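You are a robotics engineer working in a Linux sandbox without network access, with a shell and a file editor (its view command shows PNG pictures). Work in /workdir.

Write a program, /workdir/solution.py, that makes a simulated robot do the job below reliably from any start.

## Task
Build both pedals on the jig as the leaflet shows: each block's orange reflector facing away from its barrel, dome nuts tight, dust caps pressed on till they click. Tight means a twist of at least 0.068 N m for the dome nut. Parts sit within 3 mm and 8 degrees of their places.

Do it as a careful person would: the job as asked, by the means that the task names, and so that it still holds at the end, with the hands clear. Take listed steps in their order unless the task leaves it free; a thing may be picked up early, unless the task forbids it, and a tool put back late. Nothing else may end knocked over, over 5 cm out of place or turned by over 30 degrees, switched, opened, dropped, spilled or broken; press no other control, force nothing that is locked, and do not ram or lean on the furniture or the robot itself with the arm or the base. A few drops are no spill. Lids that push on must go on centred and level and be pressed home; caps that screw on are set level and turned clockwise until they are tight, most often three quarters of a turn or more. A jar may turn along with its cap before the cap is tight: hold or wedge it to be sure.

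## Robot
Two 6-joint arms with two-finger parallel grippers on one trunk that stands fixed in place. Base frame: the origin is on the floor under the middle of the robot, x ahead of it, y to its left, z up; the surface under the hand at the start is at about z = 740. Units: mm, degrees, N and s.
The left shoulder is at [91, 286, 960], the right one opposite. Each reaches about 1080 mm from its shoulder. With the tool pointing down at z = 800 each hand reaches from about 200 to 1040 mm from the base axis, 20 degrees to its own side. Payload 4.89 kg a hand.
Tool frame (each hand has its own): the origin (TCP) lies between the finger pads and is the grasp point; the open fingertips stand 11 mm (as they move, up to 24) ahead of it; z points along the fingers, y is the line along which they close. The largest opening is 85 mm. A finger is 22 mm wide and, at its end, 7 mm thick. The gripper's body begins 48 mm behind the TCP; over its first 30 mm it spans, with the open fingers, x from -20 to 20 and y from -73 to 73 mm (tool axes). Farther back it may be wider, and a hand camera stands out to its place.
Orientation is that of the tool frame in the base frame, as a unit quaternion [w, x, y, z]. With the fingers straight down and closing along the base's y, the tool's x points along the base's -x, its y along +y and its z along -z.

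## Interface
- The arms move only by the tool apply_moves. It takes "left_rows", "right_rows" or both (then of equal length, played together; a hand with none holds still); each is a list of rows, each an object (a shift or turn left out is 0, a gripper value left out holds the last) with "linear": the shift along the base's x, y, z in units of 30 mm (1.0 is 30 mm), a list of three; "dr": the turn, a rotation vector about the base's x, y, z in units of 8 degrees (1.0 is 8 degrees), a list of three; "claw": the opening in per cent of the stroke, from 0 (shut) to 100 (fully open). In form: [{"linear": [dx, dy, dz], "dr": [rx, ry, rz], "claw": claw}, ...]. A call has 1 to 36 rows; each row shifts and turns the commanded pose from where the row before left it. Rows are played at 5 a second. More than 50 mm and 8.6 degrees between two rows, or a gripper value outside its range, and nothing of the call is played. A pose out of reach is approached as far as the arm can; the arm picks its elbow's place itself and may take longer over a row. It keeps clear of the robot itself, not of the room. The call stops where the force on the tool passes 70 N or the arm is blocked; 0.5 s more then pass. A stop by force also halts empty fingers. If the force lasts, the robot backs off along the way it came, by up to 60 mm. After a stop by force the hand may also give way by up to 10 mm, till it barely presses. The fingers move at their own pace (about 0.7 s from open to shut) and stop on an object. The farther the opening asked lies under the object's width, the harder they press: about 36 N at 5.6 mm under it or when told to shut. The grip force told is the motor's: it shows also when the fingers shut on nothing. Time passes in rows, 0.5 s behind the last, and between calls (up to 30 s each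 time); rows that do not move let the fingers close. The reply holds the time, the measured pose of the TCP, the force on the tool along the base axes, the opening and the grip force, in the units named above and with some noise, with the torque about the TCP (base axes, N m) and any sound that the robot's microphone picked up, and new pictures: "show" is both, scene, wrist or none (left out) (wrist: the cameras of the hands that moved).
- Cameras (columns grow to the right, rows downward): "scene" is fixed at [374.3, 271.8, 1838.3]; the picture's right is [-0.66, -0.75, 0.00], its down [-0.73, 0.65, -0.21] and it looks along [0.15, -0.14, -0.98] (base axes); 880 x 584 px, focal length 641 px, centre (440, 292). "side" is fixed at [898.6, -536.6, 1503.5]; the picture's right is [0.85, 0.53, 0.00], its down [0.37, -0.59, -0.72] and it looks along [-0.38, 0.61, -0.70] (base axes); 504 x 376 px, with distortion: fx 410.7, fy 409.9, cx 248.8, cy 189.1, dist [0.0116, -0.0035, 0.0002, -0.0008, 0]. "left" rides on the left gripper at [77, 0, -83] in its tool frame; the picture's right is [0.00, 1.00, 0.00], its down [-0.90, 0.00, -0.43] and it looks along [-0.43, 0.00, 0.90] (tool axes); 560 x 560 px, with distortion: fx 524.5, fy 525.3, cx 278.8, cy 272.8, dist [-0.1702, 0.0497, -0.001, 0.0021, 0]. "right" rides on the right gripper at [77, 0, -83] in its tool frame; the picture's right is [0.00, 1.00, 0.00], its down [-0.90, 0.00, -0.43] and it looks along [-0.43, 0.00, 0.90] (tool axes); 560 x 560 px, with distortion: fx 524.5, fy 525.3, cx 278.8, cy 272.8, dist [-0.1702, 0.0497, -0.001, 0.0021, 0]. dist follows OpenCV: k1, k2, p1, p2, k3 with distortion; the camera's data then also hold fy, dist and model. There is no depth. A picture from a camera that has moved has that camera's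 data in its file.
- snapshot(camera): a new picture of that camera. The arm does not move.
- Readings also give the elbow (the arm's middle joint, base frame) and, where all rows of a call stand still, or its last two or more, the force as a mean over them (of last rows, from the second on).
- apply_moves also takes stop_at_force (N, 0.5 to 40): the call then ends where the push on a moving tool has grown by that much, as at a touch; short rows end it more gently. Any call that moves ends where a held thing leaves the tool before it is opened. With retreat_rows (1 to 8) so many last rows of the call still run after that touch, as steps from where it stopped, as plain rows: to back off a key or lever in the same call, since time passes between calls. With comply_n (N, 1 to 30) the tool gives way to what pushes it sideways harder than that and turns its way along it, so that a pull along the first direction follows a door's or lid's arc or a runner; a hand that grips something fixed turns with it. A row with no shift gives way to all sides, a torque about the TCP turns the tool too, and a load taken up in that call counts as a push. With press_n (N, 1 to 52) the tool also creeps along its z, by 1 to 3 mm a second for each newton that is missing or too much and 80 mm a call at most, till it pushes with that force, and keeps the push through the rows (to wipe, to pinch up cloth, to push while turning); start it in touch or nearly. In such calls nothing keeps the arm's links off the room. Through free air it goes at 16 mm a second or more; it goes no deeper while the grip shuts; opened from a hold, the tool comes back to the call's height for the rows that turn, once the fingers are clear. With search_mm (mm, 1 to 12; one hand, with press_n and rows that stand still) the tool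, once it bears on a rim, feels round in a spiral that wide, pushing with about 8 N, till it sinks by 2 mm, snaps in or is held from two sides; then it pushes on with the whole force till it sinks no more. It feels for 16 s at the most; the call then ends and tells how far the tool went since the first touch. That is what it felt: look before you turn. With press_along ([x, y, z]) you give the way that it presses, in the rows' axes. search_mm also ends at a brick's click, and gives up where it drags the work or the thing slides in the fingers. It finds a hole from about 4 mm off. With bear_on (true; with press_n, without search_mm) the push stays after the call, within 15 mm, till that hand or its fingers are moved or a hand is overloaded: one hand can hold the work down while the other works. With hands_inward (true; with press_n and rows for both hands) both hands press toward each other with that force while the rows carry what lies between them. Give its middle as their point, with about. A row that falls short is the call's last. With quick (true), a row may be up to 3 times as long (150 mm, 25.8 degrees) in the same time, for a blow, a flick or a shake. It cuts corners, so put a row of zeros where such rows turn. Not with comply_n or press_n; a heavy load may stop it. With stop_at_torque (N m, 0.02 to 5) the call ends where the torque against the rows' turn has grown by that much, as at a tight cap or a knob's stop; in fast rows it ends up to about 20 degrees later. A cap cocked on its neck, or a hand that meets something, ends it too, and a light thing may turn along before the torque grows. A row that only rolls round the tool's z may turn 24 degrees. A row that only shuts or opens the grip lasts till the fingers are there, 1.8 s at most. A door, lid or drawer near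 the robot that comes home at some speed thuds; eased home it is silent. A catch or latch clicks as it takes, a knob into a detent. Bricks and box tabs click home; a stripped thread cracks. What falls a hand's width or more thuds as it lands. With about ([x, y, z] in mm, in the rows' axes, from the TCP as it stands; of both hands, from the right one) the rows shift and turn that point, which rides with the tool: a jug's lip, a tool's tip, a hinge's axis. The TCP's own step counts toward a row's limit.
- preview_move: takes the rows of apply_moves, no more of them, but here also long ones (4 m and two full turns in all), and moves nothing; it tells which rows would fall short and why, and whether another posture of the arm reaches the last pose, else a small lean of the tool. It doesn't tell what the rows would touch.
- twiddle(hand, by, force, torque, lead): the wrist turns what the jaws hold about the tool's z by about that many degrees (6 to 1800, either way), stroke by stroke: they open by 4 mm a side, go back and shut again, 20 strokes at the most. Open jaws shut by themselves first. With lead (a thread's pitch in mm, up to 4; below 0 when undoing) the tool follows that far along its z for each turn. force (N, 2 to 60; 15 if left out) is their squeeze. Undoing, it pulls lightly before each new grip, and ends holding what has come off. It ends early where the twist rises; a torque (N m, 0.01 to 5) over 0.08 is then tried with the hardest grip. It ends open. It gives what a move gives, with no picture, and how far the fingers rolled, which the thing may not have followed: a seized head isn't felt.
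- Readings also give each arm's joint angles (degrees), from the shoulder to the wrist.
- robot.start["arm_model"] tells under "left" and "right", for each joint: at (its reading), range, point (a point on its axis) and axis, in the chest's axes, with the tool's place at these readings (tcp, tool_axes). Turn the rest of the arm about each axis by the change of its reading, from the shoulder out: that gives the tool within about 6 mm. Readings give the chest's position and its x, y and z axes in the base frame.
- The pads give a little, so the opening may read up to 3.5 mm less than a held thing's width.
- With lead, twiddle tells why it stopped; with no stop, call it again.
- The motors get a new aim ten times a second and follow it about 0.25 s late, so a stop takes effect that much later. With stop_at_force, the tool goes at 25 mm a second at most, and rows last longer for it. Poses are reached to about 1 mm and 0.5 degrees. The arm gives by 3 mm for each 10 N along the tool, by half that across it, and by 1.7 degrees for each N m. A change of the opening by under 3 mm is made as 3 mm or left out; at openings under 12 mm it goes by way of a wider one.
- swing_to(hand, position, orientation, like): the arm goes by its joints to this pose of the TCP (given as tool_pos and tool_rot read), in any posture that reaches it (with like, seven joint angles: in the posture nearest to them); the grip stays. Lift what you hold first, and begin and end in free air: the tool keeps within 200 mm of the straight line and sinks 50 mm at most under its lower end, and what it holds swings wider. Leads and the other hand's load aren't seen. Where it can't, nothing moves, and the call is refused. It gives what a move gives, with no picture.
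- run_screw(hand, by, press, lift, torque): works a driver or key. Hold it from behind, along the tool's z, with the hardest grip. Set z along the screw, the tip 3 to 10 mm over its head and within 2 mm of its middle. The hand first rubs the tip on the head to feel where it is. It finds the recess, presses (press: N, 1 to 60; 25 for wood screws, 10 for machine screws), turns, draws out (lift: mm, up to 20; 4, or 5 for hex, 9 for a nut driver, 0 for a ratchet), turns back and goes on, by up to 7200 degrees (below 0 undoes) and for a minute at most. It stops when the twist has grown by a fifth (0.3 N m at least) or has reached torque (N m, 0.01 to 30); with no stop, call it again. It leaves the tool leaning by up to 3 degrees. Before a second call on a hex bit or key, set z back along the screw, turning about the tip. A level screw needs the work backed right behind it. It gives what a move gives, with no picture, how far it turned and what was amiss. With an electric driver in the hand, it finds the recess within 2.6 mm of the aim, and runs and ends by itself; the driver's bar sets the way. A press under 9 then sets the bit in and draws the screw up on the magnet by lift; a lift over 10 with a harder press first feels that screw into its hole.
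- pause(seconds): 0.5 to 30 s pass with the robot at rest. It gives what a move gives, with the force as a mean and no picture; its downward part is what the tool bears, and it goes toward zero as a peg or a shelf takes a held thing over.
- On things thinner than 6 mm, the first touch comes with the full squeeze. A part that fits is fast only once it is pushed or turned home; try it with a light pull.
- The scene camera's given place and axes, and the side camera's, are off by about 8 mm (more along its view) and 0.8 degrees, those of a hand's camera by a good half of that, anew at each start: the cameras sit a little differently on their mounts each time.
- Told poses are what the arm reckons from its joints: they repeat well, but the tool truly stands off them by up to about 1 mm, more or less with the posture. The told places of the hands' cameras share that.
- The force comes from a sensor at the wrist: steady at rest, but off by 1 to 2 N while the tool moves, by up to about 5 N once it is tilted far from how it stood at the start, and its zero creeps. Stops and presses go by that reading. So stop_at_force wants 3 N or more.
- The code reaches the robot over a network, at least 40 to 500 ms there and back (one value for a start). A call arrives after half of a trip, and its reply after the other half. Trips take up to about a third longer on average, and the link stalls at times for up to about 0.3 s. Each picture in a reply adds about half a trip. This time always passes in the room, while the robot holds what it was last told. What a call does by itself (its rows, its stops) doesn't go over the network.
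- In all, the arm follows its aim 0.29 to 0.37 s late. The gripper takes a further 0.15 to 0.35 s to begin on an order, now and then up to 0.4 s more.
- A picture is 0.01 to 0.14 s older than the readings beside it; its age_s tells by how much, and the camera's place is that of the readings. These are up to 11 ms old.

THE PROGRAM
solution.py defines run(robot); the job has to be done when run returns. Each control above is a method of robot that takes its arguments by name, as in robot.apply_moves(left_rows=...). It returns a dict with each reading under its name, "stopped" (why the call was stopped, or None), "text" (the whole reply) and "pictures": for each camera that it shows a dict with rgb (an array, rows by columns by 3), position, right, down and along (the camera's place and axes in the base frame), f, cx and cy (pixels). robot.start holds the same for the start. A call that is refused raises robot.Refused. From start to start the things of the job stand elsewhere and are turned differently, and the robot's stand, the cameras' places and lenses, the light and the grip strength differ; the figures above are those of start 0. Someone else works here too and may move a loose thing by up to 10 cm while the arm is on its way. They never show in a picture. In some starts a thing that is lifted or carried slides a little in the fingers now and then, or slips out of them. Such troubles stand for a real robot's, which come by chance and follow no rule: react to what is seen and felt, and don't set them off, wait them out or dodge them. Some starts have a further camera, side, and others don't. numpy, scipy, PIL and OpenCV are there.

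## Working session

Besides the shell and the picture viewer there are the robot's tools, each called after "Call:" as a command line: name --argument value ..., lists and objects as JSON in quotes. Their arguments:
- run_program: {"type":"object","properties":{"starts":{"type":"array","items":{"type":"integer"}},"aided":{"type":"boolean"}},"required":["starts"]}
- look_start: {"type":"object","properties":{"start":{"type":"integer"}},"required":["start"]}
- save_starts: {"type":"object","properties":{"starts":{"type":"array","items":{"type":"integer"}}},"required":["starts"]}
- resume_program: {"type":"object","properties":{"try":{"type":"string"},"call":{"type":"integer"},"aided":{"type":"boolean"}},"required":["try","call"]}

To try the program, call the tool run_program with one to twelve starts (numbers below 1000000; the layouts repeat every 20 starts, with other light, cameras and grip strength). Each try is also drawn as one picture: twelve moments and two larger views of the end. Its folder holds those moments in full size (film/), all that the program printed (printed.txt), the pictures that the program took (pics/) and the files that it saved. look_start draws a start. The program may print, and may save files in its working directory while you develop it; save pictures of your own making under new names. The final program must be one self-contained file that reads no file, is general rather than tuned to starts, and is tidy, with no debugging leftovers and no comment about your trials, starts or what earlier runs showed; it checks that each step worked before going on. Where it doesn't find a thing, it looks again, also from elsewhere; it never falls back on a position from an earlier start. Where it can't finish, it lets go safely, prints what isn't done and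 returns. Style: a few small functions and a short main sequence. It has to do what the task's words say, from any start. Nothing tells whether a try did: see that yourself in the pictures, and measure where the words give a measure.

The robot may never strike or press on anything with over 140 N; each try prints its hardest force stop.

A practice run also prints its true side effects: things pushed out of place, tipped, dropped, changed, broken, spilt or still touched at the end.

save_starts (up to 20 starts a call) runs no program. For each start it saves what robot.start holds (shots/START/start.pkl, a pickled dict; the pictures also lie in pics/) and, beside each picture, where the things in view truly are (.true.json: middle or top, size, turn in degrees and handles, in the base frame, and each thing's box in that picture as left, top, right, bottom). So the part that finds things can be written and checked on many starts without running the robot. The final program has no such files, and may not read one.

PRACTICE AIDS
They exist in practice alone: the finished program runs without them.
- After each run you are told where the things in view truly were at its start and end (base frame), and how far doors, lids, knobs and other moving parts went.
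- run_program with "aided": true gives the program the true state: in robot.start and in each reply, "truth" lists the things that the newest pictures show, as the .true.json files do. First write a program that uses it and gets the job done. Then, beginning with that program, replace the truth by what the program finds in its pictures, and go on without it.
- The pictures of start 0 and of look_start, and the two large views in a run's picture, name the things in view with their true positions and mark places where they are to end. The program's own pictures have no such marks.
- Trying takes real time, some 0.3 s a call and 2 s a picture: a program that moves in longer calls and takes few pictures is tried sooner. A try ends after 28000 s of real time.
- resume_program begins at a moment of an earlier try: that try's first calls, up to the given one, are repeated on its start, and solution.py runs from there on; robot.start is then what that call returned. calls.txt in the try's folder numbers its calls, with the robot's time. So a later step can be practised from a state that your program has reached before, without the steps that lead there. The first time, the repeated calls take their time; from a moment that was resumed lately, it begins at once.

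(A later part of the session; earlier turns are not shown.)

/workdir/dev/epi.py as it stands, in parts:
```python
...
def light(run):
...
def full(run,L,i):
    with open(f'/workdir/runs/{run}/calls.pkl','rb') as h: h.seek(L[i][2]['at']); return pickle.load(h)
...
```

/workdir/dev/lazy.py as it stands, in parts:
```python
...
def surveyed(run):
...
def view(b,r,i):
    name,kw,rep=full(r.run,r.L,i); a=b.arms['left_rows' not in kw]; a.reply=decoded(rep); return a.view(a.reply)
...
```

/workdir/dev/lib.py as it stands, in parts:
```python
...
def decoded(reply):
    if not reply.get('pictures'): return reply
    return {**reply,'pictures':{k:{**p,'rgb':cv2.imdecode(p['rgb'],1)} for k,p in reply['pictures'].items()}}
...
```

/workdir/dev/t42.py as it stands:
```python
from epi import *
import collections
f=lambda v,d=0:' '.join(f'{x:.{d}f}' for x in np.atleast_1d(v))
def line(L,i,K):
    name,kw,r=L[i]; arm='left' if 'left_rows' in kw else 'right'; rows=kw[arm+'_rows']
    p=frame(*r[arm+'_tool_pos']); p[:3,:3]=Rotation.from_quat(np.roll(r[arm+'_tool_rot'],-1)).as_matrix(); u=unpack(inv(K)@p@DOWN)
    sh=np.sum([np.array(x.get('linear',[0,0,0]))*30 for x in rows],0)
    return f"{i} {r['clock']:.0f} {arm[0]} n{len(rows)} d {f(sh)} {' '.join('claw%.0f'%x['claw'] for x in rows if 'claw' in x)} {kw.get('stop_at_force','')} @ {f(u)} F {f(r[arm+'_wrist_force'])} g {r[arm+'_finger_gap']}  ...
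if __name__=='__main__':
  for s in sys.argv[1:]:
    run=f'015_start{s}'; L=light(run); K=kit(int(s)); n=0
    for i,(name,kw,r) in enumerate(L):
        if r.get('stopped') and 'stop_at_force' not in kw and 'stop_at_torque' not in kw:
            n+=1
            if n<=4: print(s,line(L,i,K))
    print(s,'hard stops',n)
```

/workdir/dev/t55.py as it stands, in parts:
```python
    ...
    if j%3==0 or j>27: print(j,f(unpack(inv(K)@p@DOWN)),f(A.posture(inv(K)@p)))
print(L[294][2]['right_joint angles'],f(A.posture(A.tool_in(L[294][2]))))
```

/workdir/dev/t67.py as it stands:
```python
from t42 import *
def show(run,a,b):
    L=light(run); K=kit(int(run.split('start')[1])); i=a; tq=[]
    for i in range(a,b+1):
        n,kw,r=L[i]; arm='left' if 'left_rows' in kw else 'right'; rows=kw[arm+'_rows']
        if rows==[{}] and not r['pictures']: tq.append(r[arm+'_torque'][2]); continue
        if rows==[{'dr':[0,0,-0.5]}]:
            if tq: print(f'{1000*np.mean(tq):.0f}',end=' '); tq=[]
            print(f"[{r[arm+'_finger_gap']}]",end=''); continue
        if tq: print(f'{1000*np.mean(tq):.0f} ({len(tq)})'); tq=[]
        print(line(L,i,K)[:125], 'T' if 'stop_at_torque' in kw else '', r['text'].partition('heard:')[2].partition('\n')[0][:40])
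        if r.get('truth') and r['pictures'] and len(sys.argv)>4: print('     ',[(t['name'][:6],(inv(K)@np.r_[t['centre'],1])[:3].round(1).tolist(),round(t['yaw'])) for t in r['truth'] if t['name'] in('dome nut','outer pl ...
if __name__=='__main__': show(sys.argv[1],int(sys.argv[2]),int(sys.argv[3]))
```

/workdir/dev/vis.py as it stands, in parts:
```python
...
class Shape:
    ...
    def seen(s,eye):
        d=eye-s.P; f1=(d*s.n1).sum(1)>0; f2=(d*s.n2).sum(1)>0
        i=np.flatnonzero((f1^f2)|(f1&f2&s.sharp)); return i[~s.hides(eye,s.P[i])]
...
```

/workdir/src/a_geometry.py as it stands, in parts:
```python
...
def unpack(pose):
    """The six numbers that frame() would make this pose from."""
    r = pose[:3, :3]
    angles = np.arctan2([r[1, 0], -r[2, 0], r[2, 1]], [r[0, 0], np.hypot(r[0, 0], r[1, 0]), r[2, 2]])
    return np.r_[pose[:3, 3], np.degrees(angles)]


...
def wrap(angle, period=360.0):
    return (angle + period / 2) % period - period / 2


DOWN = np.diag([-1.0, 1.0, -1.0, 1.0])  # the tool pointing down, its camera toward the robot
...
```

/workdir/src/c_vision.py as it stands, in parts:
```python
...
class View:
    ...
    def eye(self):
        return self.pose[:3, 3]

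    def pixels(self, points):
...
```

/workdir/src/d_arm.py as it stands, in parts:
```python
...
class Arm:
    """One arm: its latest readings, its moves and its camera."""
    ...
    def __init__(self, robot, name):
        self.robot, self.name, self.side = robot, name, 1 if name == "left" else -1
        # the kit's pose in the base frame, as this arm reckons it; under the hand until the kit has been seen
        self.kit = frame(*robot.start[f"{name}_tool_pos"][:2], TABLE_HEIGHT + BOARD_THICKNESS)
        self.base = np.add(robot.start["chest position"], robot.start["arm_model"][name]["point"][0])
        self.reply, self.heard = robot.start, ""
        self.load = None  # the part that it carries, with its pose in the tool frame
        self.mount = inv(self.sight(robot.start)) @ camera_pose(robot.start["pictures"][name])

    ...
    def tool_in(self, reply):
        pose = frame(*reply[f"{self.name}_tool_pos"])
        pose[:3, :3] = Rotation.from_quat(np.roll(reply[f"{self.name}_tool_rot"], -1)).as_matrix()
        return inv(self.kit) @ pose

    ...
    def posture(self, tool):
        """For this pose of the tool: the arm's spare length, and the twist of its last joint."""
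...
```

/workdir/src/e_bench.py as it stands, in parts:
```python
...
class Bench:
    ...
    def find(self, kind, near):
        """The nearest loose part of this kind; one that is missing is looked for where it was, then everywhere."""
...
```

```bash
cd /workdir/dev; python t67.py 019_start146 733 746 | cut -c1-200; python - <<'E'
from epi import *
L=light('019_start146')
for i in (734,735,736,737,738):
    n,kw,r=L[i]; print(i,{k:(len(v),np.round(v[0].get('linear',[0]),2).tolist(),np.round(v[0].get('dr',[0]),2).tolist()) if 'rows' in k else v for k,v in kw.items()},r['stopped']); print(r['text'][:700].replace('\n',' | ')); print(r['right_joint angles'])
E
```

```text
733 2026 r n1 d 0 0 0 claw24  @ -166 -1 25 0 -45 -0 F -1 1 2 g 20.5   
734 2028 r n9 d 0 0 162   @ -166 -1 187 0 -45 -0 F -1 1 2 g 20.5   
735 2032 r n19 d -285 -563 114   @ -379 -422 275 2 -45 -2 F -1 1 2 g 20.5   
736 2033 r n6 d -72 -142 26   @ -379 -422 275 2 -45 -2 F -2 1 2 g 20.5   
737 2034 r n6 d -72 -142 26   @ -379 -422 275 2 -45 -2 F -1 1 2 g 20.5   
738 2035 r n6 d -72 -142 26   @ -379 -422 275 2 -45 -2 F -2 1 2 g 20.5   
739 2036 r n6 d -72 -142 26   @ -379 -422 275 2 -45 -2 F -1 1 2 g 20.5   
740 2036 r n6 d -72 -142 26   @ -379 -422 275 2 -45 -2 F -2 1 2 g 20.5   
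741 2037 r n6 d -72 -142 26   @ -379 -422 275 2 -45 -2 F -1 1 2 g 20.5   
742 2038 r n6 d -72 -142 26   @ -379 -422 275 2 -45 -2 F -1 1 2 g 20.5   
743 2039 r n6 d -72 -142 26   @ -379 -422 275 2 -45 -2 F -1 1 2 g 20.5   
744 2040 r n6 d -72 -142 26   @ -379 -422 275 2 -45 -2 F -1 1 2 g 20.5   
745 2041 r n6 d -72 -142 26   @ -379 -422 275 2 -45 -2 F -1 1 2 g 20.5   
746 2042 r n6 d -72 -142 26   @ -379 -422 275 2 -45 -2 F -2 1 2 g 20.5   
734 {'right_rows': (9, [0.0, 0.0, 0.6], [0.0, 0.0, 0.0])} None
clock: 2028.5 | left_tool_pos: [330.3, 519.7, 1054.2] | left_tool_rot: [-0.004, 0.002, 1.0, -0.002] | left_wrist_force: [1.2, -0.6, -0.1] | left_torque: [0.06, 0.17, 0.02] | left_finger_gap: 84.8 | left_gripper_force: 0.0 | left_joint angles: [-47.8, -33.5, 0.0, 126.0, 92.1, 90.2, -48.1] | left_elbow: [-92.1, 242.2, 1313.8] | right_tool_pos: [615.4, 43.4, 940.8] | right_tool_rot: [0.383, -0.002, 0.924, -0.001] | right_wrist_force: [-1.2, 0.8, 1.6] | right_torque: [-0.1, 0.11, -0.12] | right_finger_gap: 20.5 | right_gripper_force: 0.0 | right_joint angles: [37.5, 32.0, 0.0, 101.7, 172.3, 115.6, 28.3] | right_elbow: [235.0, -277.1, 1320.1] | right joints allow a turn about the tool's z of: [140.0, -200.0] | chest position: [-0.1
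[37.5, 32.0, 0.0, 101.7, 172.3, 115.6, 28.3]
735 {'right_rows': (19, [0.0, 0.0, 0.33], [0.0, 0.0, 0.0])} None
clock: 2032.0 | left_tool_pos: [330.6, 519.7, 1054.4] | left_tool_rot: [-0.004, 0.003, 1.0, -0.002] | left_wrist_force: [0.7, -0.6, 0.1] | left_torque: [0.06, 0.1, 0.01] | left_finger_gap: 84.8 | left_gripper_force: 0.1 | left_joint angles: [-47.8, -33.5, 0.0, 126.0, 92.2, 90.2, -48.0] | left_elbow: [-92.1, 242.1, 1315.0] | right_tool_pos: [402.1, -378.0, 1028.8] | right_tool_rot: [0.383, -0.012, 0.924, -0.006] | right_wrist_force: [-1.3, 0.9, 1.9] | right_torque: [-0.11, 0.14, -0.13] | right_finger_gap: 20.5 | right_gripper_force: 0.0 | right_joint angles: [-35.8, -55.5, 0.0, 154.9, 138.4, 65.6, -28.5] | right_elbow: [-220.0, -208.9, 1199.9] | right hand out of reach, approached as far as the arm can: row 14 (row 14: the ar
[-35.8, -55.5, 0.0, 154.9, 138.4, 65.6, -28.5]
736 {'right_rows': (6, [-0.4, -0.79, 0.14], [0.01, 0.94, -0.03])} None
clock: 2032.9 | left_tool_pos: [330.5, 519.7, 1054.3] | left_tool_rot: [-0.004, 0.003, 1.0, -0.002] | left_wrist_force: [0.8, -0.6, 0.1] | left_torque: [0.06, 0.11, 0.01] | left_finger_gap: 84.8 | left_gripper_force: 0.0 | left_joint angles: [-47.8, -33.5, 0.0, 126.0, 92.1, 90.2, -48.0] | left_elbow: [-92.1, 242.1, 1315.0] | right_tool_pos: [402.1, -378.1, 1028.9] | right_tool_rot: [0.382, -0.012, 0.924, -0.006] | right_wrist_force: [-1.5, 1.1, 1.8] | right_torque: [-0.12, 0.11, -0.14] | right_finger_gap: 20.5 | right_gripper_force: 0.1 | right_joint angles: [-35.7, -55.4, 0.0, 154.8, 138.5, 65.8, -28.4] | right_elbow: [-220.1, -209.9, 1201.1] | right hand out of reach, approached as far as the arm can: row 1 (row 1: the arm
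[-35.7, -55.4, 0.0, 154.8, 138.5, 65.8, -28.4]
737 {'right_rows': (6, [-0.4, -0.79, 0.14], [0.01, 0.94, -0.03])} None
clock: 2033.7 | left_tool_pos: [330.5, 519.7, 1054.4] | left_tool_rot: [-0.004, 0.003, 1.0, -0.002] | left_wrist_force: [0.8, -0.5, 0.1] | left_torque: [0.05, 0.11, 0.01] | left_finger_gap: 84.8 | left_gripper_force: 0.0 | left_joint angles: [-47.8, -33.5, 0.0, 126.0, 92.1, 90.2, -48.0] | left_elbow: [-92.1, 242.1, 1315.0] | right_tool_pos: [402.1, -378.1, 1028.9] | right_tool_rot: [0.382, -0.012, 0.924, -0.006] | right_wrist_force: [-1.1, 0.9, 1.9] | right_torque: [-0.1, 0.16, -0.12] | right_finger_gap: 20.5 | right_gripper_force: 0.1 | right_joint angles: [-35.7, -55.4, 0.0, 154.8, 138.5, 65.8, -28.4] | right_elbow: [-220.1, -209.9, 1201.1] | right hand out of reach, approached as far as the arm can: row 1 (row 1: the arm 
[-35.7, -55.4, 0.0, 154.8, 138.5, 65.8, -28.4]
738 {'right_rows': (6, [-0.4, -0.79, 0.14], [0.01, 0.94, -0.03])} None
clock: 2034.6 | left_tool_pos: [330.5, 519.7, 1054.4] | left_tool_rot: [-0.004, 0.003, 1.0, -0.002] | left_wrist_force: [0.7, -0.7, 0.0] | left_torque: [0.08, 0.1, 0.01] | left_finger_gap: 84.8 | left_gripper_force: 0.1 | left_joint angles: [-47.8, -33.5, 0.0, 126.0, 92.1, 90.2, -48.0] | left_elbow: [-92.1, 242.1, 1315.0] | right_tool_pos: [402.1, -378.1, 1028.9] | right_tool_rot: [0.382, -0.012, 0.924, -0.006] | right_wrist_force: [-1.6, 1.0, 1.9] | right_torque: [-0.12, 0.11, -0.13] | right_finger_gap: 20.5 | right_gripper_force: 0.0 | right_joint angles: [-35.7, -55.4, 0.0, 154.8, 138.5, 65.8, -28.4] | right_elbow: [-220.1, -209.9, 1201.1] | right hand out of reach, approached as far as the arm can: row 1 (row 1: the arm 
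[-35.7, -55.4, 0.0, 154.8, 138.5, 65.8, -28.4]
```

```bash
cd /workdir/dev; python - <<'E'
from epi import *
L=light('019_start146')
for i in (735,736):
    n,kw,r=L[i]
    t=r['text']; print(t[t.find('right hand out'):][:600])
    print([(np.round(np.array(x['linear'])*30).tolist(),np.round(np.array(x['dr'])*8).tolist()) for x in kw['right_rows']])
print(L[0][2]['arm_model']['right'])
E
```

```text
right hand out of reach, approached as far as the arm can: row 14 (row 14: the arm would meet the robot's body; short by 26.0 mm and 7.0 degrees)
right joints allow a turn about the tool's z of: [200.0, -140.0]
chest position: [-0.1, -0.0, 959.9]
chest axes: [[1.0, -0.0001, 0.0], [0.0001, 1.0, 0.0001], [0.0, -0.0001, 1.0]]
[([0.0, 0.0, 10.0], [0.0, 0.0, 0.0]), ([-18.0, -35.0, 6.0], [-2.0, 0.0, 2.0]), ([-18.0, -35.0, 6.0], [-2.0, 0.0, 2.0]), ([-18.0, -35.0, 6.0], [-2.0, 0.0, 2.0]), ([-18.0, -35.0, 6.0], [-2.0, 0.0, 2.0]), ([-18.0, -35.0, 6.0], [-1.0, 0.0, 1.0]), ([-18.0, -35.0, 6.0], [-1.0, 0.0, 1.0]), ([-18.0, -35.0, 6.0], [-1.0, 0.0, 1.0]), ([-18.0, -35.0, 6.0], [-1.0, 0.0, 1.0]), ([-18.0, -35.0, 6.0], [3.0, -0.0, -3.0]), ([-18.0, -35.0, 6.0], [3.0, -0.0, -3.0]), ([-18.0, -35.0, 6.0], [3.0, -0.0, -3.0]), ([-18.0, -35.0, 6.0], [3.0, -0.0, -3.0]), ([-12.0, -23.0, 4.0], [0.0, 8.0, -0.0]), ([-12.0, -23.0, 4.0], [0.0, 8.0, -0.0]), ([-12.0, -23.0, 4.0], [0.0, 8.0, -0.0]), ([-12.0, -23.0, 4.0], [0.0, 8.0, -0.0]), ([-12.0, -23.0, 4.0], [0.0, 8.0, -0.0]), ([-12.0, -23.0, 4.0], [0.0, 8.0, -0.0])]
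right hand out of reach, approached as far as the arm can: row 1 (row 1: the arm would meet the robot's body; short by 27.0 mm and 8.0 degrees)
right joints allow a turn about the tool's z of: [200.0, -140.0]
chest position: [-0.1, 0.1, 959.9]
chest axes: [[1.0, 0.0, 0.0], [0.0, 1.0, 0.0], [0.0, 0.0, 1.0]]
[([-12.0, -24.0, 4.0], [0.0, 8.0, -0.0]), ([-12.0, -24.0, 4.0], [0.0, 8.0, -0.0]), ([-12.0, -24.0, 4.0], [0.0, 8.0, -0.0]), ([-12.0, -24.0, 4.0], [0.0, 8.0, -0.0]), ([-12.0, -24.0, 4.0], [0.0, 8.0, -0.0]), ([-12.0, -24.0, 4.0], [0.0, 8.0, -0.0])]
{'at': [-3.78, 15.97, 0.0, 92.42, 108.37, 89.98, -3.84], 'range': [[-170.0, 170.0], [-95.0, 112.0], [0.0, 0.0], [2.0, 164.0], [-66.0, 273.0], [-170.0, 170.0], [-175.0, 175.0]], 'point': [[60.0, -420.0, 0.0], [69.1, -282.3, 0.0], [69.1, -282.3, 0.0], [177.2, -420.7, 408.6], [548.3, -445.3, 284.9], [556.7, -318.5, 284.9], [656.4, -325.1, 184.8]], 'axis': [[0.0, 0.0, 1.0], [0.066, 0.9978, 0.0], [0.0, 0.0, 0.0], [0.066, 0.9978, 0.0], [-0.066, -0.9978, 0.0], [-0.9978, 0.066, 0.0004], [-0.0004, 0.0003, -1.0]], 'slides': [False, False, False, False, False, False, False], 'tcp': [656.4, -325.1, 42.8], 'tool_axes': [[-1.0, -0.001, 0.0004], [-0.001, 1.0, 0.0003], [-0.0004, 0.0003, -1.0]]}
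```

```bash
cd /workdir/dev; cat t71.py | head -30; cat t68.py | head -30; for s in 141 142 143 144 149 151 152 156 157 159; do echo == $s; grep -E "Trying|aside|drag|FORCED|Not done" ../runs/019_start$s/log.txt | cut -c1-110; done
```

```text
from t42 import *
for run in sys.argv[1:]:
    L=light(run); K=kit(int(run.split('start')[1])); i=0; print(run)
    while i<len(L):
        n,kw,r=L[i]
        if 'stop_at_torque' in kw and r['stopped']:
            a='left' if 'left_rows' in kw else 'right'; j=i+1; seq=[]
            z=max(k for k in range(i) if 'stop_at_force' in L[k][1]); zero=np.mean([L[k][2][a+'_torque'][2] for k in range(z+1,z+9)])
            def nut(r):
                p=np.array(r[a+'_tool_pos']); t=min([t for t in r['truth'] if t['name']=='dome nut'],key=lambda t:norm(np.subtract(t['centre'],p))); return t if norm(np.subtract(t['centre'],p))<30 else None
            while L[j][1].get(a+'_rows')==[{'dr':[0,0,-0.5]}]:
                t=L[j+3][2].get('truth') and nut(L[j+3][2])
                seq.append((np.mean([L[k][2][a+'_torque'][2] for k in (j+1,j+2,j+3)])-zero,L[j+3][2][a+'_finger_gap'],t and t['yaw'])); j+=4
            done=L[j+1][1].get(a+'_rows',[{}])[0].get('dr')!=[0,0,2.5]
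            out=''; g0=None
            for t,g,y in seq[-11:]: out+=(f' [{g}]' if g!=g0 else '')+f' {t*1000:.0f}'+(f'@{y:.0f}' if y is not None and done else ''); g0=g
            print(' ',i,a[0],'DONE' if done else 'no',f"z{zero*1000:.0f} F{r[a+'_gripper_force']:.0f}:",out)
            i=j
        i+=1
from t42 import *
for s in (120,125,126,129,137,122,123,132,136):
    run=f'018_start{s}'; L=light(run); K=kit(s); lines=open(f'../runs/{run}/log.txt').read().splitlines(); c=np.array([x[2]['clock'] for x in L]); print('==',s)
    for j,l in enumerate(lines):
        if 'FORCED' in l:
            m=[]
            for k in lines[j+1:]:
                if 'reflector' not in k: break
                m.append('/'.join(k.split()[1:]))
            t0=float(l.split()[-2]); i=int(np.argmin(abs(c-t0))); T=[]
            for k in range(i,len(L)):
                if 'stop_at_torque' in L[k][1]: break
                if L[k][2]['pictures']:
                    B=sorted([((inv(K)@np.r_[t['centre'],1])[1],wrap(t['yaw']-90,180)) for t in L[k][2]['truth'] if t['name']=='rubber block'],reverse=True)
                    P=sorted([((inv(K)@np.r_[t['centre'],1])[1],wrap(t['yaw']-90,180)) for t in L[k][2]['truth'] if t['name']=='outer plate'],reverse=True)
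                    T.append(','.join('%d'%round(b[1]) for b in B)+'('+','.join('%d'%round(b[1]) for b in P)+')')
            print(' '.join(l.split()[1:-2]),'| meas',*m,'\n     true',*T[:12])
== 141
  aside block [106. 420.  -1.  77.  89. -13.]
== 142
  aside block [  71. -111.    0. -146.    0.    0.]
  FORCED [-1. 44.] 128 794.2
Trying again: the dome nut is not in its place.
  aside dome nut [-50. -12.   5. -26.  -0.  90.]
  aside dome nut [-140.   -2.    5. -120.   -0.   90.]
== 143
  aside block [204. 358.  -2. -46.  90. 145.]
Trying again: the block has turned on its rod.
  aside block [ -2. -45.  51.   5.  -0.   0.]
== 144
  FORCED [ -0. -44.] 60 823.4
Trying again: the dome nut is not in its place.
  aside dome nut [-11.  -7.  32.   6.   0.   0.]
Trying again: the dome nut is not in the fingers.
  aside dome nut [-18.  -8.  37.  95.  -0.  90.]
  aside dome nut [-138.    0.    5.  -89.   -0.   90.]
== 149
Trying again: stopped in row 6 (left hand): the held thing left the tool; the commanded pose is now the measur
  aside block [ 82.  25.   9.   1. -46.   1.]
Trying again: stopped in row 19 (right hand): the held thing left the tool; the commanded pose is now the meas
Trying again: stopped in row 27 (left hand): the held thing left the tool; the commanded pose is now the measu
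  aside outer plate [-67. 129.   2.  91.   0.  -0.]
Trying again: stopped in row 16 (left hand): the held thing left the tool; the commanded pose is now the measu
== 151
  aside block [132. 411.  -2. 111.  90.  65.]
Trying again: the block has turned on its rod.
== 152
Trying again: the inner plate does not go on.
Trying again: the block has turned on its rod.
  aside block [ -2. -44.  51. 135.   0.  -0.]
== 156
== 157
Trying again: stopped in row 5 (left hand): the held thing left the tool; the commanded pose is now the measur
  aside inner plate [100. 231.  20.   2. -69. 180.]
  aside inner plate [-145.   43.   13.   91.   83. -179.]
Trying again: the block has turned on its rod.
  aside block [   0.  105.   51. -158.   -0.   -0.]
  FORCED [ 1. 44.] 106 1269.6
Trying again: the dome nut is not in its place.
  aside dome nut [ -0.  48. 132. 173.  -0.  90.]
  aside dome nut [-141.    6.    5.  102.    0.   90.]
== 159
Trying again: stopped in row 10 (left hand): the held thing left the tool; the commanded pose is now the measu
  aside dome nut [ -56.  139.    5. -119.   -0.   90.]
```

```bash
cd /workdir/dev; for s in 143 151 152 157; do echo == $s; grep -B22 -A8 "has turned" ../runs/019_start$s/log.txt | grep -vE "recheck" | cut -c1-110; done; cat > t72.py <<'E'
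from t42 import *
for s in sys.argv[1:]:
    run=f'019_start{s}'; L=light(run); K=kit(int(s)); last=None; print(s)
    for i,(n,kw,r) in enumerate(L):
        if r['pictures'] and r.get('truth'):
            B=[((inv(K)@np.r_[t['centre'],1])[:3],t['yaw']) for t in r['truth'] if t['name']=='rubber block']
            B={round(p[1]/31.):round(y) for p,y in B if abs(p[0])<6 and abs(p[2]-87)<4}
            if last is None: last={}
            ch={k:v for k,v in B.items() if k not in last or abs(wrap(v-last[k]))>3}
            if ch: print('  ',i,round(r['clock']),ch); last.update(ch)
E
python t72.py 143 151 152 157
```

```text
== 143
  seated block left 437.8 0.58 [-0.3 75.   1.5]
    on block (0, 0) 0.6 [ 0.2 -0.3]
  seated block left 484.9 0.55 [ 0.2 74.9  3.1]
    on block (0, 0) 0.4 [-0.4 -0.7]
  seated block right 527.0 0.68 [ -0.  -75.2   1.7]
  aside block [204. 358.  -2. -46.  90. 145.]
    seen block [-145.   -1.] 0.85 [-145.   -1.   36.] 0
    on block (0, 0) -0.1 [ 0.1 -0.7]
  seated block right 642.1 0.73 [  0.1 -75.1   2.9]
  reflector -3.0 3.5
  reflector -1.2 3.5
  reflector None 2.9
  reflector None 2.6
  reflector None 3.0
Trying again: the block has turned on its rod.
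  clock 670.6
    seen block [ -2. -44.] 0.72 [ -2. -44.  87.] 0
  aside block [ -2. -45.  51.   5.  -0.   0.]
    seen block [-147.    0.] 0.86 [-147.    0.   36.] 0
== 151
    on block (0, 0) 0.1 [0.  0.4]
  seated block left 447.9 0.61 [-0.2 75.1 -0.6]
    on block (0, 0) 0.4 [0.5 0.1]
  seated block right 490.4 0.47 [-0.3 75.7  0.8]
    on block (0, 0) -0.1 [-0.1  0.2]
  seated block right 542.8 0.48 [ -0.3 -75.   -1.1]
  aside block [132. 411.  -2. 111.  90.  65.]
    seen block [-145.   -1.] 0.81 [-145.   -1.   36.] 0
    on block (0, 0) 0.1 [0.3 0.3]
  seated block right 650.3 0.43 [ -0.2 -74.9   2. ]
  reflector 0.3 0.7
  reflector -2.0 0.8
  reflector -15.4 2.4
Trying again: the block has turned on its rod.
  clock 676.2
    seen block [ -1. -45.] 0.7 [ -1. -45.  87.] 0
    on block (0, 0) 0.1 [-0.1 -0.1]
  seated block right 773.2 0.45 [ -0.4 -75.    1. ]
  reflector -0.1 0.7
== 152
    on block (0, 0) 2.4 [-0.1  0.7]
  seated block left 653.5 0.6 [-0.5 75.2 -0.5]
    on block (0, 0) -0.1 [ 0.4 -0.3]
  seated block left 693.2 0.63 [-0.3 74.7 -0. ]
    on block (0, 0) 85.4 [0.  0.5]
    on block (1.3, 0) 85.4 [-0.3 -0.4]
    on block (-1.3, 0) 2.0 [-0.3  1.4]
  seated block right 761.9 0.52 [ -0.4 -74.9  -0.3]
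    on block (0, 0) -0.3 [-0.1 -0.1]
  seated block left 812.3 0.65 [ -1.1 -74.9   0.2]
  reflector -1.4 -1.4
  reflector 1.3 -1.3
  reflector 45.1 0.1
Trying again: the block has turned on its rod.
  clock 829.0
    seen block [ -2. -44.] 0.73 [ -2. -44.  87.] 0
  aside block [ -2. -44.  51. 135.   0.  -0.]
    seen block [-144.   -0.] 0.89 [-144.   -0.   36.] 0
== 157
    on block (0, 0) 3.1 [-0.8  0.4]
  seated block left 709.7 0.39 [ 0.4 75.1  0.4]
    on block (0, 0) -0.4 [ 0.1 -0. ]
  seated block left 768.6 0.61 [ 0.3 75.3  0.2]
    on block (0, 0) -0.2 [-0.1  0.3]
  seated block right 834.9 0.5 [ -0.  -75.3  -0.2]
    on block (0, 0) 1.8 [ 0.5 -0.5]
  seated block left 899.5 0.72 [  0.4 -74.7  -0.9]
  reflector None 0.1
  reflector None 0.4
  reflector None 1.1
Trying again: the block has turned on its rod.
  clock 911.8
    seen block [  0. 106.] 0.71 [  0. 106.  87.] 0
  aside block [   0.  105.   51. -158.   -0.   -0.]
    seen block [-145.    0.] 0.84 [-145.    0.   36.] 0
143
   196 438 {3: 88}
   218 485 {1: -88}
   239 527 {-1: 91}
   282 642 {-3: -89, -1: 5}
   349 852 {-1: 92}
   415 987 {3: 93}
   627 1328 {3: 84, 1: -94}
   833 1636 {-3: -95, -1: 85}
   1026 1926 {3: 90, 1: -88}
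   1048 1968 {-3: -91, -1: 89}
151
   196 448 {3: 90}
   217 490 {1: -91}
   239 543 {-1: 90}
   281 650 {-3: -92, -1: 77}
   318 773 {-1: 91}
   584 1257 {3: 84, 1: -96}
   808 1587 {-3: -98, -1: 85}
   985 1875 {3: 89, 1: -91}
   1007 1918 {-3: -94, -1: 89}
152
   280 654 {3: 89}
   300 693 {1: -90}
   332 762 {-1: 89}
   353 812 {-3: -90, -1: 135}
   412 1009 {-1: 91}
   493 1179 {3: 93, 1: -79}
   510 1211 {-3: -95}
   528 1245 {-3: -99}
   547 1283 {1: -87}
   570 1341 {-3: -93}
   674 1509 {3: 87, 1: -93}
   949 1907 {-3: -97, -1: 85}
   1123 2209 {3: 92, 1: -87}
   1146 2266 {-3: -93}
157
   246 710 {3: 88}
   268 769 {3: -160, 1: -90}
   291 835 {-1: 91}
   315 900 {-3: -90}
   368 1076 {3: 91}
   567 1683 {3: 87}
   603 1764 {-3: -85}
   752 2083 {3: 82}
   872 2297 {1: -94}
   988 2520 {-3: -92, -1: 87}
   1209 2938 {3: 87, 1: -88}
   1231 2996 {-3: -87, -1: 92}
```

```bash
cd /workdir/dev; cat > t73.py <<'E'
from t42 import *
import glob
for d in sorted(glob.glob(f'../runs/{sys.argv[1]}_start*')):
    run=d.split('/')[-1]; s=int(run.split('start')[1]); L=light(run); K=kit(s); seen={}
    for n,kw,r in L:
        if r['pictures'] and r.get('truth'):
            for t in r['truth']:
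                p=(inv(K)@np.r_[t['centre'],1])[:3]
                if t['name'] in('dome nut','dust cap') and abs(p[0])<5 and p[2]>120: seen[t['name'][:4],round(p[1]/15.5)]=round(p[2]+754,1)
    el=max(r[a+'_joint angles'][3] for n,kw,r in L for a in('left','right'))
    oor=sum('out of reach' in r['text'] for n,kw,r in L[1:])
    print(s,sorted(seen.items()),'elbow max',el,'oor',oor,'cracks',sum('crack' in r['text'].partition('heard:')[2][:80] for n,kw,r in L[1:]))
E
python t73.py 019 | sed "s/('dome', [-0-9]*), //g; s/('dust', [-0-9]*), /c/g"
```

```text
141 [(np.float64(887.0)), (np.float64(887.0)), (np.float64(887.0)), (cnp.float64(890.0))] elbow max 127.7 oor 0 cracks 0
142 [(np.float64(887.0)), (np.float64(887.0)), (np.float64(887.0)), (cnp.float64(890.0))] elbow max 128.2 oor 0 cracks 0
143 [(np.float64(887.0)), (np.float64(887.0)), (np.float64(887.0)), (cnp.float64(890.0))] elbow max 142.9 oor 0 cracks 0
144 [(np.float64(887.0)), (np.float64(887.0)), (np.float64(887.0)), (cnp.float64(890.0))] elbow max 149.9 oor 0 cracks 0
146 [(np.float64(893.0))] elbow max 154.9 oor 12 cracks 0
149 [(np.float64(887.0)), (np.float64(887.0)), (np.float64(887.0)), (cnp.float64(890.0))] elbow max 138.8 oor 0 cracks 0
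151 [(np.float64(887.0)), (np.float64(887.0)), (np.float64(887.0)), (cnp.float64(890.0))] elbow max 140.7 oor 0 cracks 0
152 [(np.float64(887.0)), (np.float64(887.0)), (np.float64(887.0)), (cnp.float64(890.0))] elbow max 133.0 oor 0 cracks 0
155 [] elbow max 130.7 oor 0 cracks 0
156 [(np.float64(887.0)), (np.float64(887.0)), (np.float64(887.0)), (cnp.float64(890.0))] elbow max 133.0 oor 0 cracks 0
157 [(np.float64(887.0)), (np.float64(887.0)), (np.float64(887.0)), (cnp.float64(890.0))] elbow max 138.8 oor 0 cracks 0
159 [(np.float64(887.0)), (np.float64(887.0)), (np.float64(887.0)), (cnp.float64(890.0))] elbow max 132.5 oor 0 cracks 0
```

```bash
cd /workdir/dev; cat > t74.py <<'E'
from t42 import *
s,a,b,slot=map(int,sys.argv[1:5]); run=f'019_start{s}'; L=light(run); K=kit(s)
for i in range(a,b+1):
    n,kw,r=L[i]; out=line(L,i,K)[:110]
    if r.get('truth'):
        B=[((inv(K)@np.r_[t['centre'],1])[:3],t['yaw']) for t in r['truth'] if t['name']=='rubber block']
        out+=' '+str([(p.round(0).astype(int).tolist(),round(y)) for p,y in B if abs(p[0])<6 and round(p[1]/31)==slot]) if r['pictures'] else ''
    print(out)
E
python t74.py 157 244 268 3; python t74.py 143 268 282 -1
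```

```text
244 707 l n1 d 0 0 0 claw100  @ 0 104 187 -92 0 -0 F 0 0 0 g 85.0 
245 708 l n2 d -0 -6 29   @ -0 98 215 -92 -0 -0 F 1 0 -0 g 85.0 
246 710 l n1 d 0 0 0   @ -0 98 215 -92 -0 -0 F 0 0 -0 g 85.0  [([0, 107, 87], 88)]
247 715 l n17 d -1 -150 -19   @ -1 -52 195 31 0 0 F 0 0 1 g 85.0 
248 716 l n1 d 0 0 0   @ -1 -52 195 31 0 0 F 1 0 0 g 85.0  [([0, 107, 87], 88)]
249 723 l n26 d 119 73 0   @ 118 20 196 -148 -0 -0 F -0 -0 0 g 85.0 
250 724 l n1 d 0 0 0   @ 118 20 196 -148 0 -0 F -0 -0 0 g 85.0  [([0, 107, 87], 88)]
251 730 l n21 d -60 -35 -60   @ 59 -14 136 -15 0 0 F 0 -0 1 g 85.0 
252 731 l n1 d 0 0 0   @ 59 -14 136 -15 0 0 F 0 -0 0 g 85.0  [([0, 107, 87], 88)]
253 733 l n1 d 0 0 0 claw45  @ 59 -14 136 -15 0 0 F 0 -0 0 g 37.8 
254 734 l n1 d 0 -1 0   @ 59 -15 136 -15 -0 -0 F 0 -0 0 g 37.8 
255 738 l n12 d -0 0 -59  5.0 @ 60 -15 77 -14 1 -0 F 0 0 0 g 37.8 
256 740 l n1 d 0 0 0 claw0  @ 60 -15 77 -14 0 -0 F 0 0 1 g 23.8 
257 742 l n5 d 0 0 20  10 @ 60 -15 97 -14 1 -0 F 0 -0 -1 g 23.8 
258 746 l n15 d -60 57 145   @ -0 42 242 -90 -0 -0 F 0 0 -0 g 23.8 
259 747 l n1 d 0 0 0   @ -0 42 242 -90 -0 -0 F 0 0 -0 g 23.8  [([0, 107, 87], 88)]
260 749 l n2 d -0 0 -21   @ -1 42 220 -90 0 0 F 0 -0 -0 g 23.8 
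261 752 l n12 d 0 0 -18  8 @ -1 42 202 -90 0 0 F 0 0 -0 g 23.8 
262 756 l n14 d 0 0 -69  8 @ -1 42 133 -90 0 0 F 0 -0 0 g 23.8 
263 759 l n9 d 0 0 -8  5.0 @ -1 42 127 -90 0 0 F 1 0 4 g 23.8 
264 762 l n1 d 0 0 0 claw38  @ -0 42 128 -90 0 0 F 0 0 1 g 32.8 
265 763 l n3 d 0 0 59   @ -1 42 184 -90 0 0 F 0 0 -1 g 32.8 
266 766 l n1 d 0 0 0 claw100  @ -1 42 184 -90 0 0 F 0 0 -0 g 85.0 
267 767 l n3 d 0 56 31   @ -1 98 215 -90 -0 -0 F 0 0 -0 g 85.0 
268 769 l n1 d 0 0 0   @ -1 98 215 -90 -0 -0 F -0 0 -0 g 85.0  [([0, 105, 87], -160)]
268 612 r n1 d -1 -1 0   @ -145 -1 136 87 0 0 F -1 -1 0 g 39.1 
269 615 r n12 d -1 -1 -59  5.0 @ -145 -3 77 88 -0 0 F -0 -0 0 g 39.1 
270 617 r n1 d 0 0 0 claw0  @ -146 -2 77 88 -0 0 F -0 -1 0 g 23.9 
271 618 r n5 d 0 0 20  10 @ -145 -2 97 88 -0 0 F 0 0 -1 g 23.9 
272 625 r n28 d 145 -103 145   @ -0 -106 242 -88 -0 0 F -1 -0 -0 g 23.9 
273 626 r n1 d 0 0 0   @ -0 -106 242 -88 -0 0 F -1 -1 -0 g 23.9  [([-2, -44, 87], 91)]
274 627 r n2 d 0 0 -21   @ 0 -106 220 -89 -0 0 F -0 0 0 g 23.9 
275 630 r n12 d 0 0 -18  8 @ 0 -106 202 -89 -0 0 F 0 -0 -0 g 23.9 
276 633 r n14 d 0 0 -69  8 @ 0 -106 133 -89 -0 0 F -0 -0 0 g 23.9 
277 636 r n9 d 0 0 -8  5.0 @ 0 -106 128 -89 -0 0 F -0 0 1 g 23.9 stopped in row 9 (right hand): the force on t
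278 637 r n1 d 0 0 0 claw38  @ 0 -106 128 -89 -0 0 F -0 -0 0 g 33.2 
279 638 r n3 d 0 0 59   @ -0 -106 186 -89 -0 0 F -0 -0 -0 g 33.2 
280 640 r n1 d 0 0 0 claw100  @ 0 -106 186 -89 -0 -0 F -0 0 -0 g 85.2 
281 641 r n3 d -2 56 29   @ -2 -50 215 -89 -0 -0 F -1 -0 -0 g 85.2 
282 642 r n1 d 0 0 0   @ -2 -50 215 -89 -0 -0 F -0 -1 0 g 85.2  [([-2, -44, 87], 5)]
```

```bash
cd /workdir/dev; cat lib.py | head -50; cat t70.py; cat lazy.py; cat ed.py
```

```text
import glob, json, pickle, sys, time
exec(compile(''.join(open(f).read() for f in sorted(glob.glob('/workdir/src/*.py'))),'core','exec'))
from mont import mont, save
np.set_printoptions(precision=2,suppress=True,linewidth=170)
def draw(v,things,scale=1,box=None,others=(),col=(255,0,255),im=None):
    if im is None: im=cv2.resize(v.rgb,None,fx=scale,fy=scale,interpolation=cv2.INTER_CUBIC)
    for t in things:
        P=v.edges(t,[o for o in others if o is not t])[0]
        for u in ((v.pixels(P)+.5)*scale-.5).round().astype(int): im[u[1]:u[1]+1+(scale>1),u[0]:u[0]+1+(scale>1)]=col
    if box:
        c=(v.pixels(things[0].centre)+.5)*scale; return cv2.getRectSubPix(im,(box,box),(float(round(c[0]))+.5,float(round(c[1]))+.5))
    return im
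def truth(s): return json.load(open(f'/workdir/shots/{s%20}/pics/000_scene.true.json'))['things']
def kit(s):
    b=truth(s)[0]['centre']; return frame(b[0]+125.4,b[1]-69.6,754)
def calls(run):
    out=[]
    with open(f'/workdir/runs/{run}/calls.pkl','rb') as f:
        while True:
            try: out.append(pickle.load(f))
            except (EOFError,pickle.UnpicklingError): return out
def decoded(reply):
    if not reply.get('pictures'): return reply
    return {**reply,'pictures':{k:{**p,'rgb':cv2.imdecode(p['rgb'],1)} for k,p in reply['pictures'].items()}}
NAMES={'ball bearing':BEARING,'inner plate with tie rods':INNER,'pedal barrel':BARREL,'rubber block':BLOCK,'outer plate':OUTER,'dome nut':NUT,'dust cap':CAP}
def all_truth(C):
    out=[]
    for _,_,r in C:
        for t in r.get('truth') or []:
            if not any(t['name']==u['name'] and norm(np.subtract(t['centre'],u['centre']))<5 for u in out): out.append(t)
    return out

class Stub:
    def __init__(s,start): s.start=decoded(start)
def true_things(s):
    K=kit(s); out=[]
    for t in truth(s):
        k=NAMES.get(t['name'])
        if not k: continue
        yaw=t['yaw']+(90 if k in (INNER,NUT) else 0)
        p=frame(*t['centre'],yaw,t['tilt'])@frame(*-k.shape.centre)
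        out.append(Thing(k.shape,inv(K)@p,k))
    return out
from lazy import *
run,after,drop=sys.argv[1],int(sys.argv[2]),float(sys.argv[3]); b,r=surveyed(run); L=r.L
pics=[i for i in range(after,len(L)) if L[i][2]['pictures']]
yaw=[wrap(unpack(t.pose)[3]-90,180) for t in sorted([t for i in pics[:3] for t in truths(r,i) if t.kind is OUTER],key=lambda t:-t.centre[1])]
for p,y in zip(b.pedals,(yaw[0],yaw[-1])):
    p.shift(p.pose@frame(yaw=y)@inv(p.pose)); p.parts=[Thing(k.shape,p.place(k,o),k) for k in STEPS[:-1] for o in k.offsets]
    p.parts=[t for t in p.parts if not (t.kind is NUT and abs(t.centre[1]-drop)<5)]
b.emptied=on_rests(NUT); b.loose=[]
print([t.centre.round() for t in truths(r,pics[0]) if t.kind is NUT])
def report(name,G): print(name,[(round(s,2),*p.centre.round().astype(int).tolist(),'up' if p.upright else 'lie') for s,p in G[:5]],flush=True)
t0=time.time(); report('near',b.guesses(NUT,[view(b,r,i) for i in pics[:3]],np.array([0,drop]),162)); print(round(time.time()-t0),'s')
for ov in overviews(r,after)[:2]: report('over',b.guesses(NUT,[view(b,r,i) for i in ov]))
"""Recorded runs, read lazily, with the survey replayed by the run's own source."""
from epi import *
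from replay import sheet
import io, contextlib
class Lazy:
    Refused=RuntimeError
    def __init__(s,run): s.run=run; s.L=light(run); s.start=decoded(full(run,s.L,0)[2]); s.i=0
    def __getattr__(s,name):
        def call(**kw): s.i+=1; return dict(decoded(full(s.run,s.L,s.i)[2]),index=s.i)
        return call
def surveyed(run):
    f=f'/workdir/dev/cache/{run}.survey.pkl'; r=Lazy(run)
    if not os.path.exists(f):
        ns={}; exec(open(f'/workdir/runs/{run}/solution.py').read().split('# ---- development only')[0],ns)
        B_=ns['Bench']; b=B_(r); idx=[]; ov=B_.overview
        def overview(self,arm): x=ov(self,arm); idx.extend(y['index'] for y in x); return x
        B_.overview=overview
        with contextlib.redirect_stdout(io.StringIO()): ns['free_hands'](b); getattr(b,'locate',int)(); b.survey()
        pickle.dump(([(a.kit,a.mount) for a in b.arms],b.leaflet.pose,idx,[(p.kind.name,p.pose) for p in b.loose]),open(f,'wb'))
    cal,leaf,idx,loose=pickle.load(open(f,'rb')); b=Bench(r); b.leaflet=Thing(LEAFLET.shape,leaf); KINDS={k.name:k for k in STEPS}
    for a,(k,m) in zip(b.arms,cal): a.kit,a.mount=k,m
    b.first_views=[view(b,r,i) for i in idx]; b.first_parts=[Thing(KINDS[n].shape,p,KINDS[n]) for n,p in loose]
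    b.counted=list(STEPS)
    return b,r
def view(b,r,i):
    name,kw,rep=full(r.run,r.L,i); a=b.arms['left_rows' not in kw]; a.reply=decoded(rep); return a.view(a.reply)
def truths(r,i):
    K=kit(int(r.run.split('start')[1])); out=[]
    for t in r.L[i][2].get('truth') or []:
        k=NAMES.get(t['name'])
        if k: out.append(Thing(k.shape,inv(K)@frame(*t['centre'],t['yaw']+(90 if k in (INNER,NUT) else 0),t['tilt'])@frame(*-k.shape.centre),k))
    return out
def overviews(r,after=0):
    """Runs of nine pictures from the height of the overview."""
    pics=[i for i in range(after,len(r.L)) if r.L[i][2]['pictures']]
    z=lambda i: r.L[i][2][('left' if 'left_rows' in r.L[i][1] else 'right')+'_tool_pos'][2]-754
    out=[]; j=0
    while j+9<=len(pics):
        if all(abs(z(i)-260)<12 for i in pics[j:j+9]): out.append(pics[j:j+9]); j+=9
        else: j+=1
    return out
def furnish(b,r,pics,kind):
    """Fills the bench with the true parts but those of this kind."""
    T=[]
    for i in pics:
        for t in truths(r,i):
            if not any(norm(t.centre-u.centre)<5 and t.kind is u.kind for u in T): T.append(t)
    b.loose=[]
    for p in b.pedals: p.parts=[]
    for t in T:
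        on=abs(t.centre[0])<8 and abs(t.centre[1])<112 and t.centre[2]>40
        if on: b.pedals[int(t.centre[1]<0)].parts.append(t)
        elif t.kind is not kind and t.upright: b.loose.append(t)
    return [t for t in T if t.kind is kind and not any(t in p.parts for p in b.pedals)]
def sub(path, old, new, count=1):
    s=open(path).read()
    assert s.count(old)>=1, (path, old)
    open(path,'w').write(s.replace(old,new,count))
def between(path, a, b, new):
    s=open(path).read(); i=s.index(a); j=s.index(b,i) if b else len(s)
    open(path,'w').write(s[:i]+new+s[j:])
A,B,C,D,E,F=[f'/workdir/src/{n}.py' for n in 'a_geometry b_parts c_vision d_arm e_bench f_hands'.split()]
```

```bash
cd /workdir/dev; cp -r ../src ../src_old5; cat > t75.py <<'E'
from t42 import *
for s in (143,144,146,151):
    run=f'019_start{s}'; L=light(run); st=decoded(full(run,L,0)[2]); R=type('R',(),{'start':st})
    for nm in('left','right'):
        a=Arm(R,nm); a.kit=np.eye(4)
        i=max(range(len(L)),key=lambda i:L[i][2][nm+'_joint angles'][3]); r=L[i][2]
        print(s,nm,i,r[nm+'_joint angles'],r[nm+'_tool_pos'],round(a.posture(a.tool_in(r))[0]),unpack(a.tool_in(r)@DOWN)[3:].round())
E
python t75.py
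python - <<'E'
from lazy import *
b,r=surveyed('019_start146'); v=view(b,r,457); print(v.pixels(np.array([-145.,1,5])))
E
```

```text
143 left 4 [3.2, 11.8, 0.0, 142.9, 182.5, 92.3, 4.2] [507.7, 270.6, 854.6] 555 [  2. -28.   0.]
143 right 31 [15.3, 16.2, 0.0, 137.3, 181.0, 96.4, 12.3] [507.6, -187.1, 850.4] 518 [  1. -28.   0.]
144 left 4 [4.8, 6.2, 0.0, 149.9, 183.9, 93.3, 5.3] [454.5, 266.5, 857.1] 603 [  1. -28.   1.]
144 right 31 [17.1, 12.1, 0.0, 142.5, 181.6, 97.1, 13.9] [464.9, -186.5, 853.0] 552 [  1. -28.   0.]
146 left 4 [2.0, 18.9, 0.0, 129.6, 176.4, 91.1, 1.7] [599.1, 272.0, 860.6] 468 [ -0. -28.   0.]
146 right 735 [-35.8, -55.5, 0.0, 154.9, 138.4, 65.6, -28.5] [402.1, -378.0, 1028.8] 636 [  2. -45.  -2.]
151 left 4 [9.8, 13.0, 0.0, 140.7, 181.4, 93.7, 7.5] [503.3, 223.5, 855.6] 541 [ -1. -28.  -0.]
151 right 31 [10.6, 14.2, 0.0, 139.5, 181.3, 96.0, 11.0] [509.8, -225.0, 853.8] 532 [ -2. -28.  -0.]
[292.64 -23.55]
```

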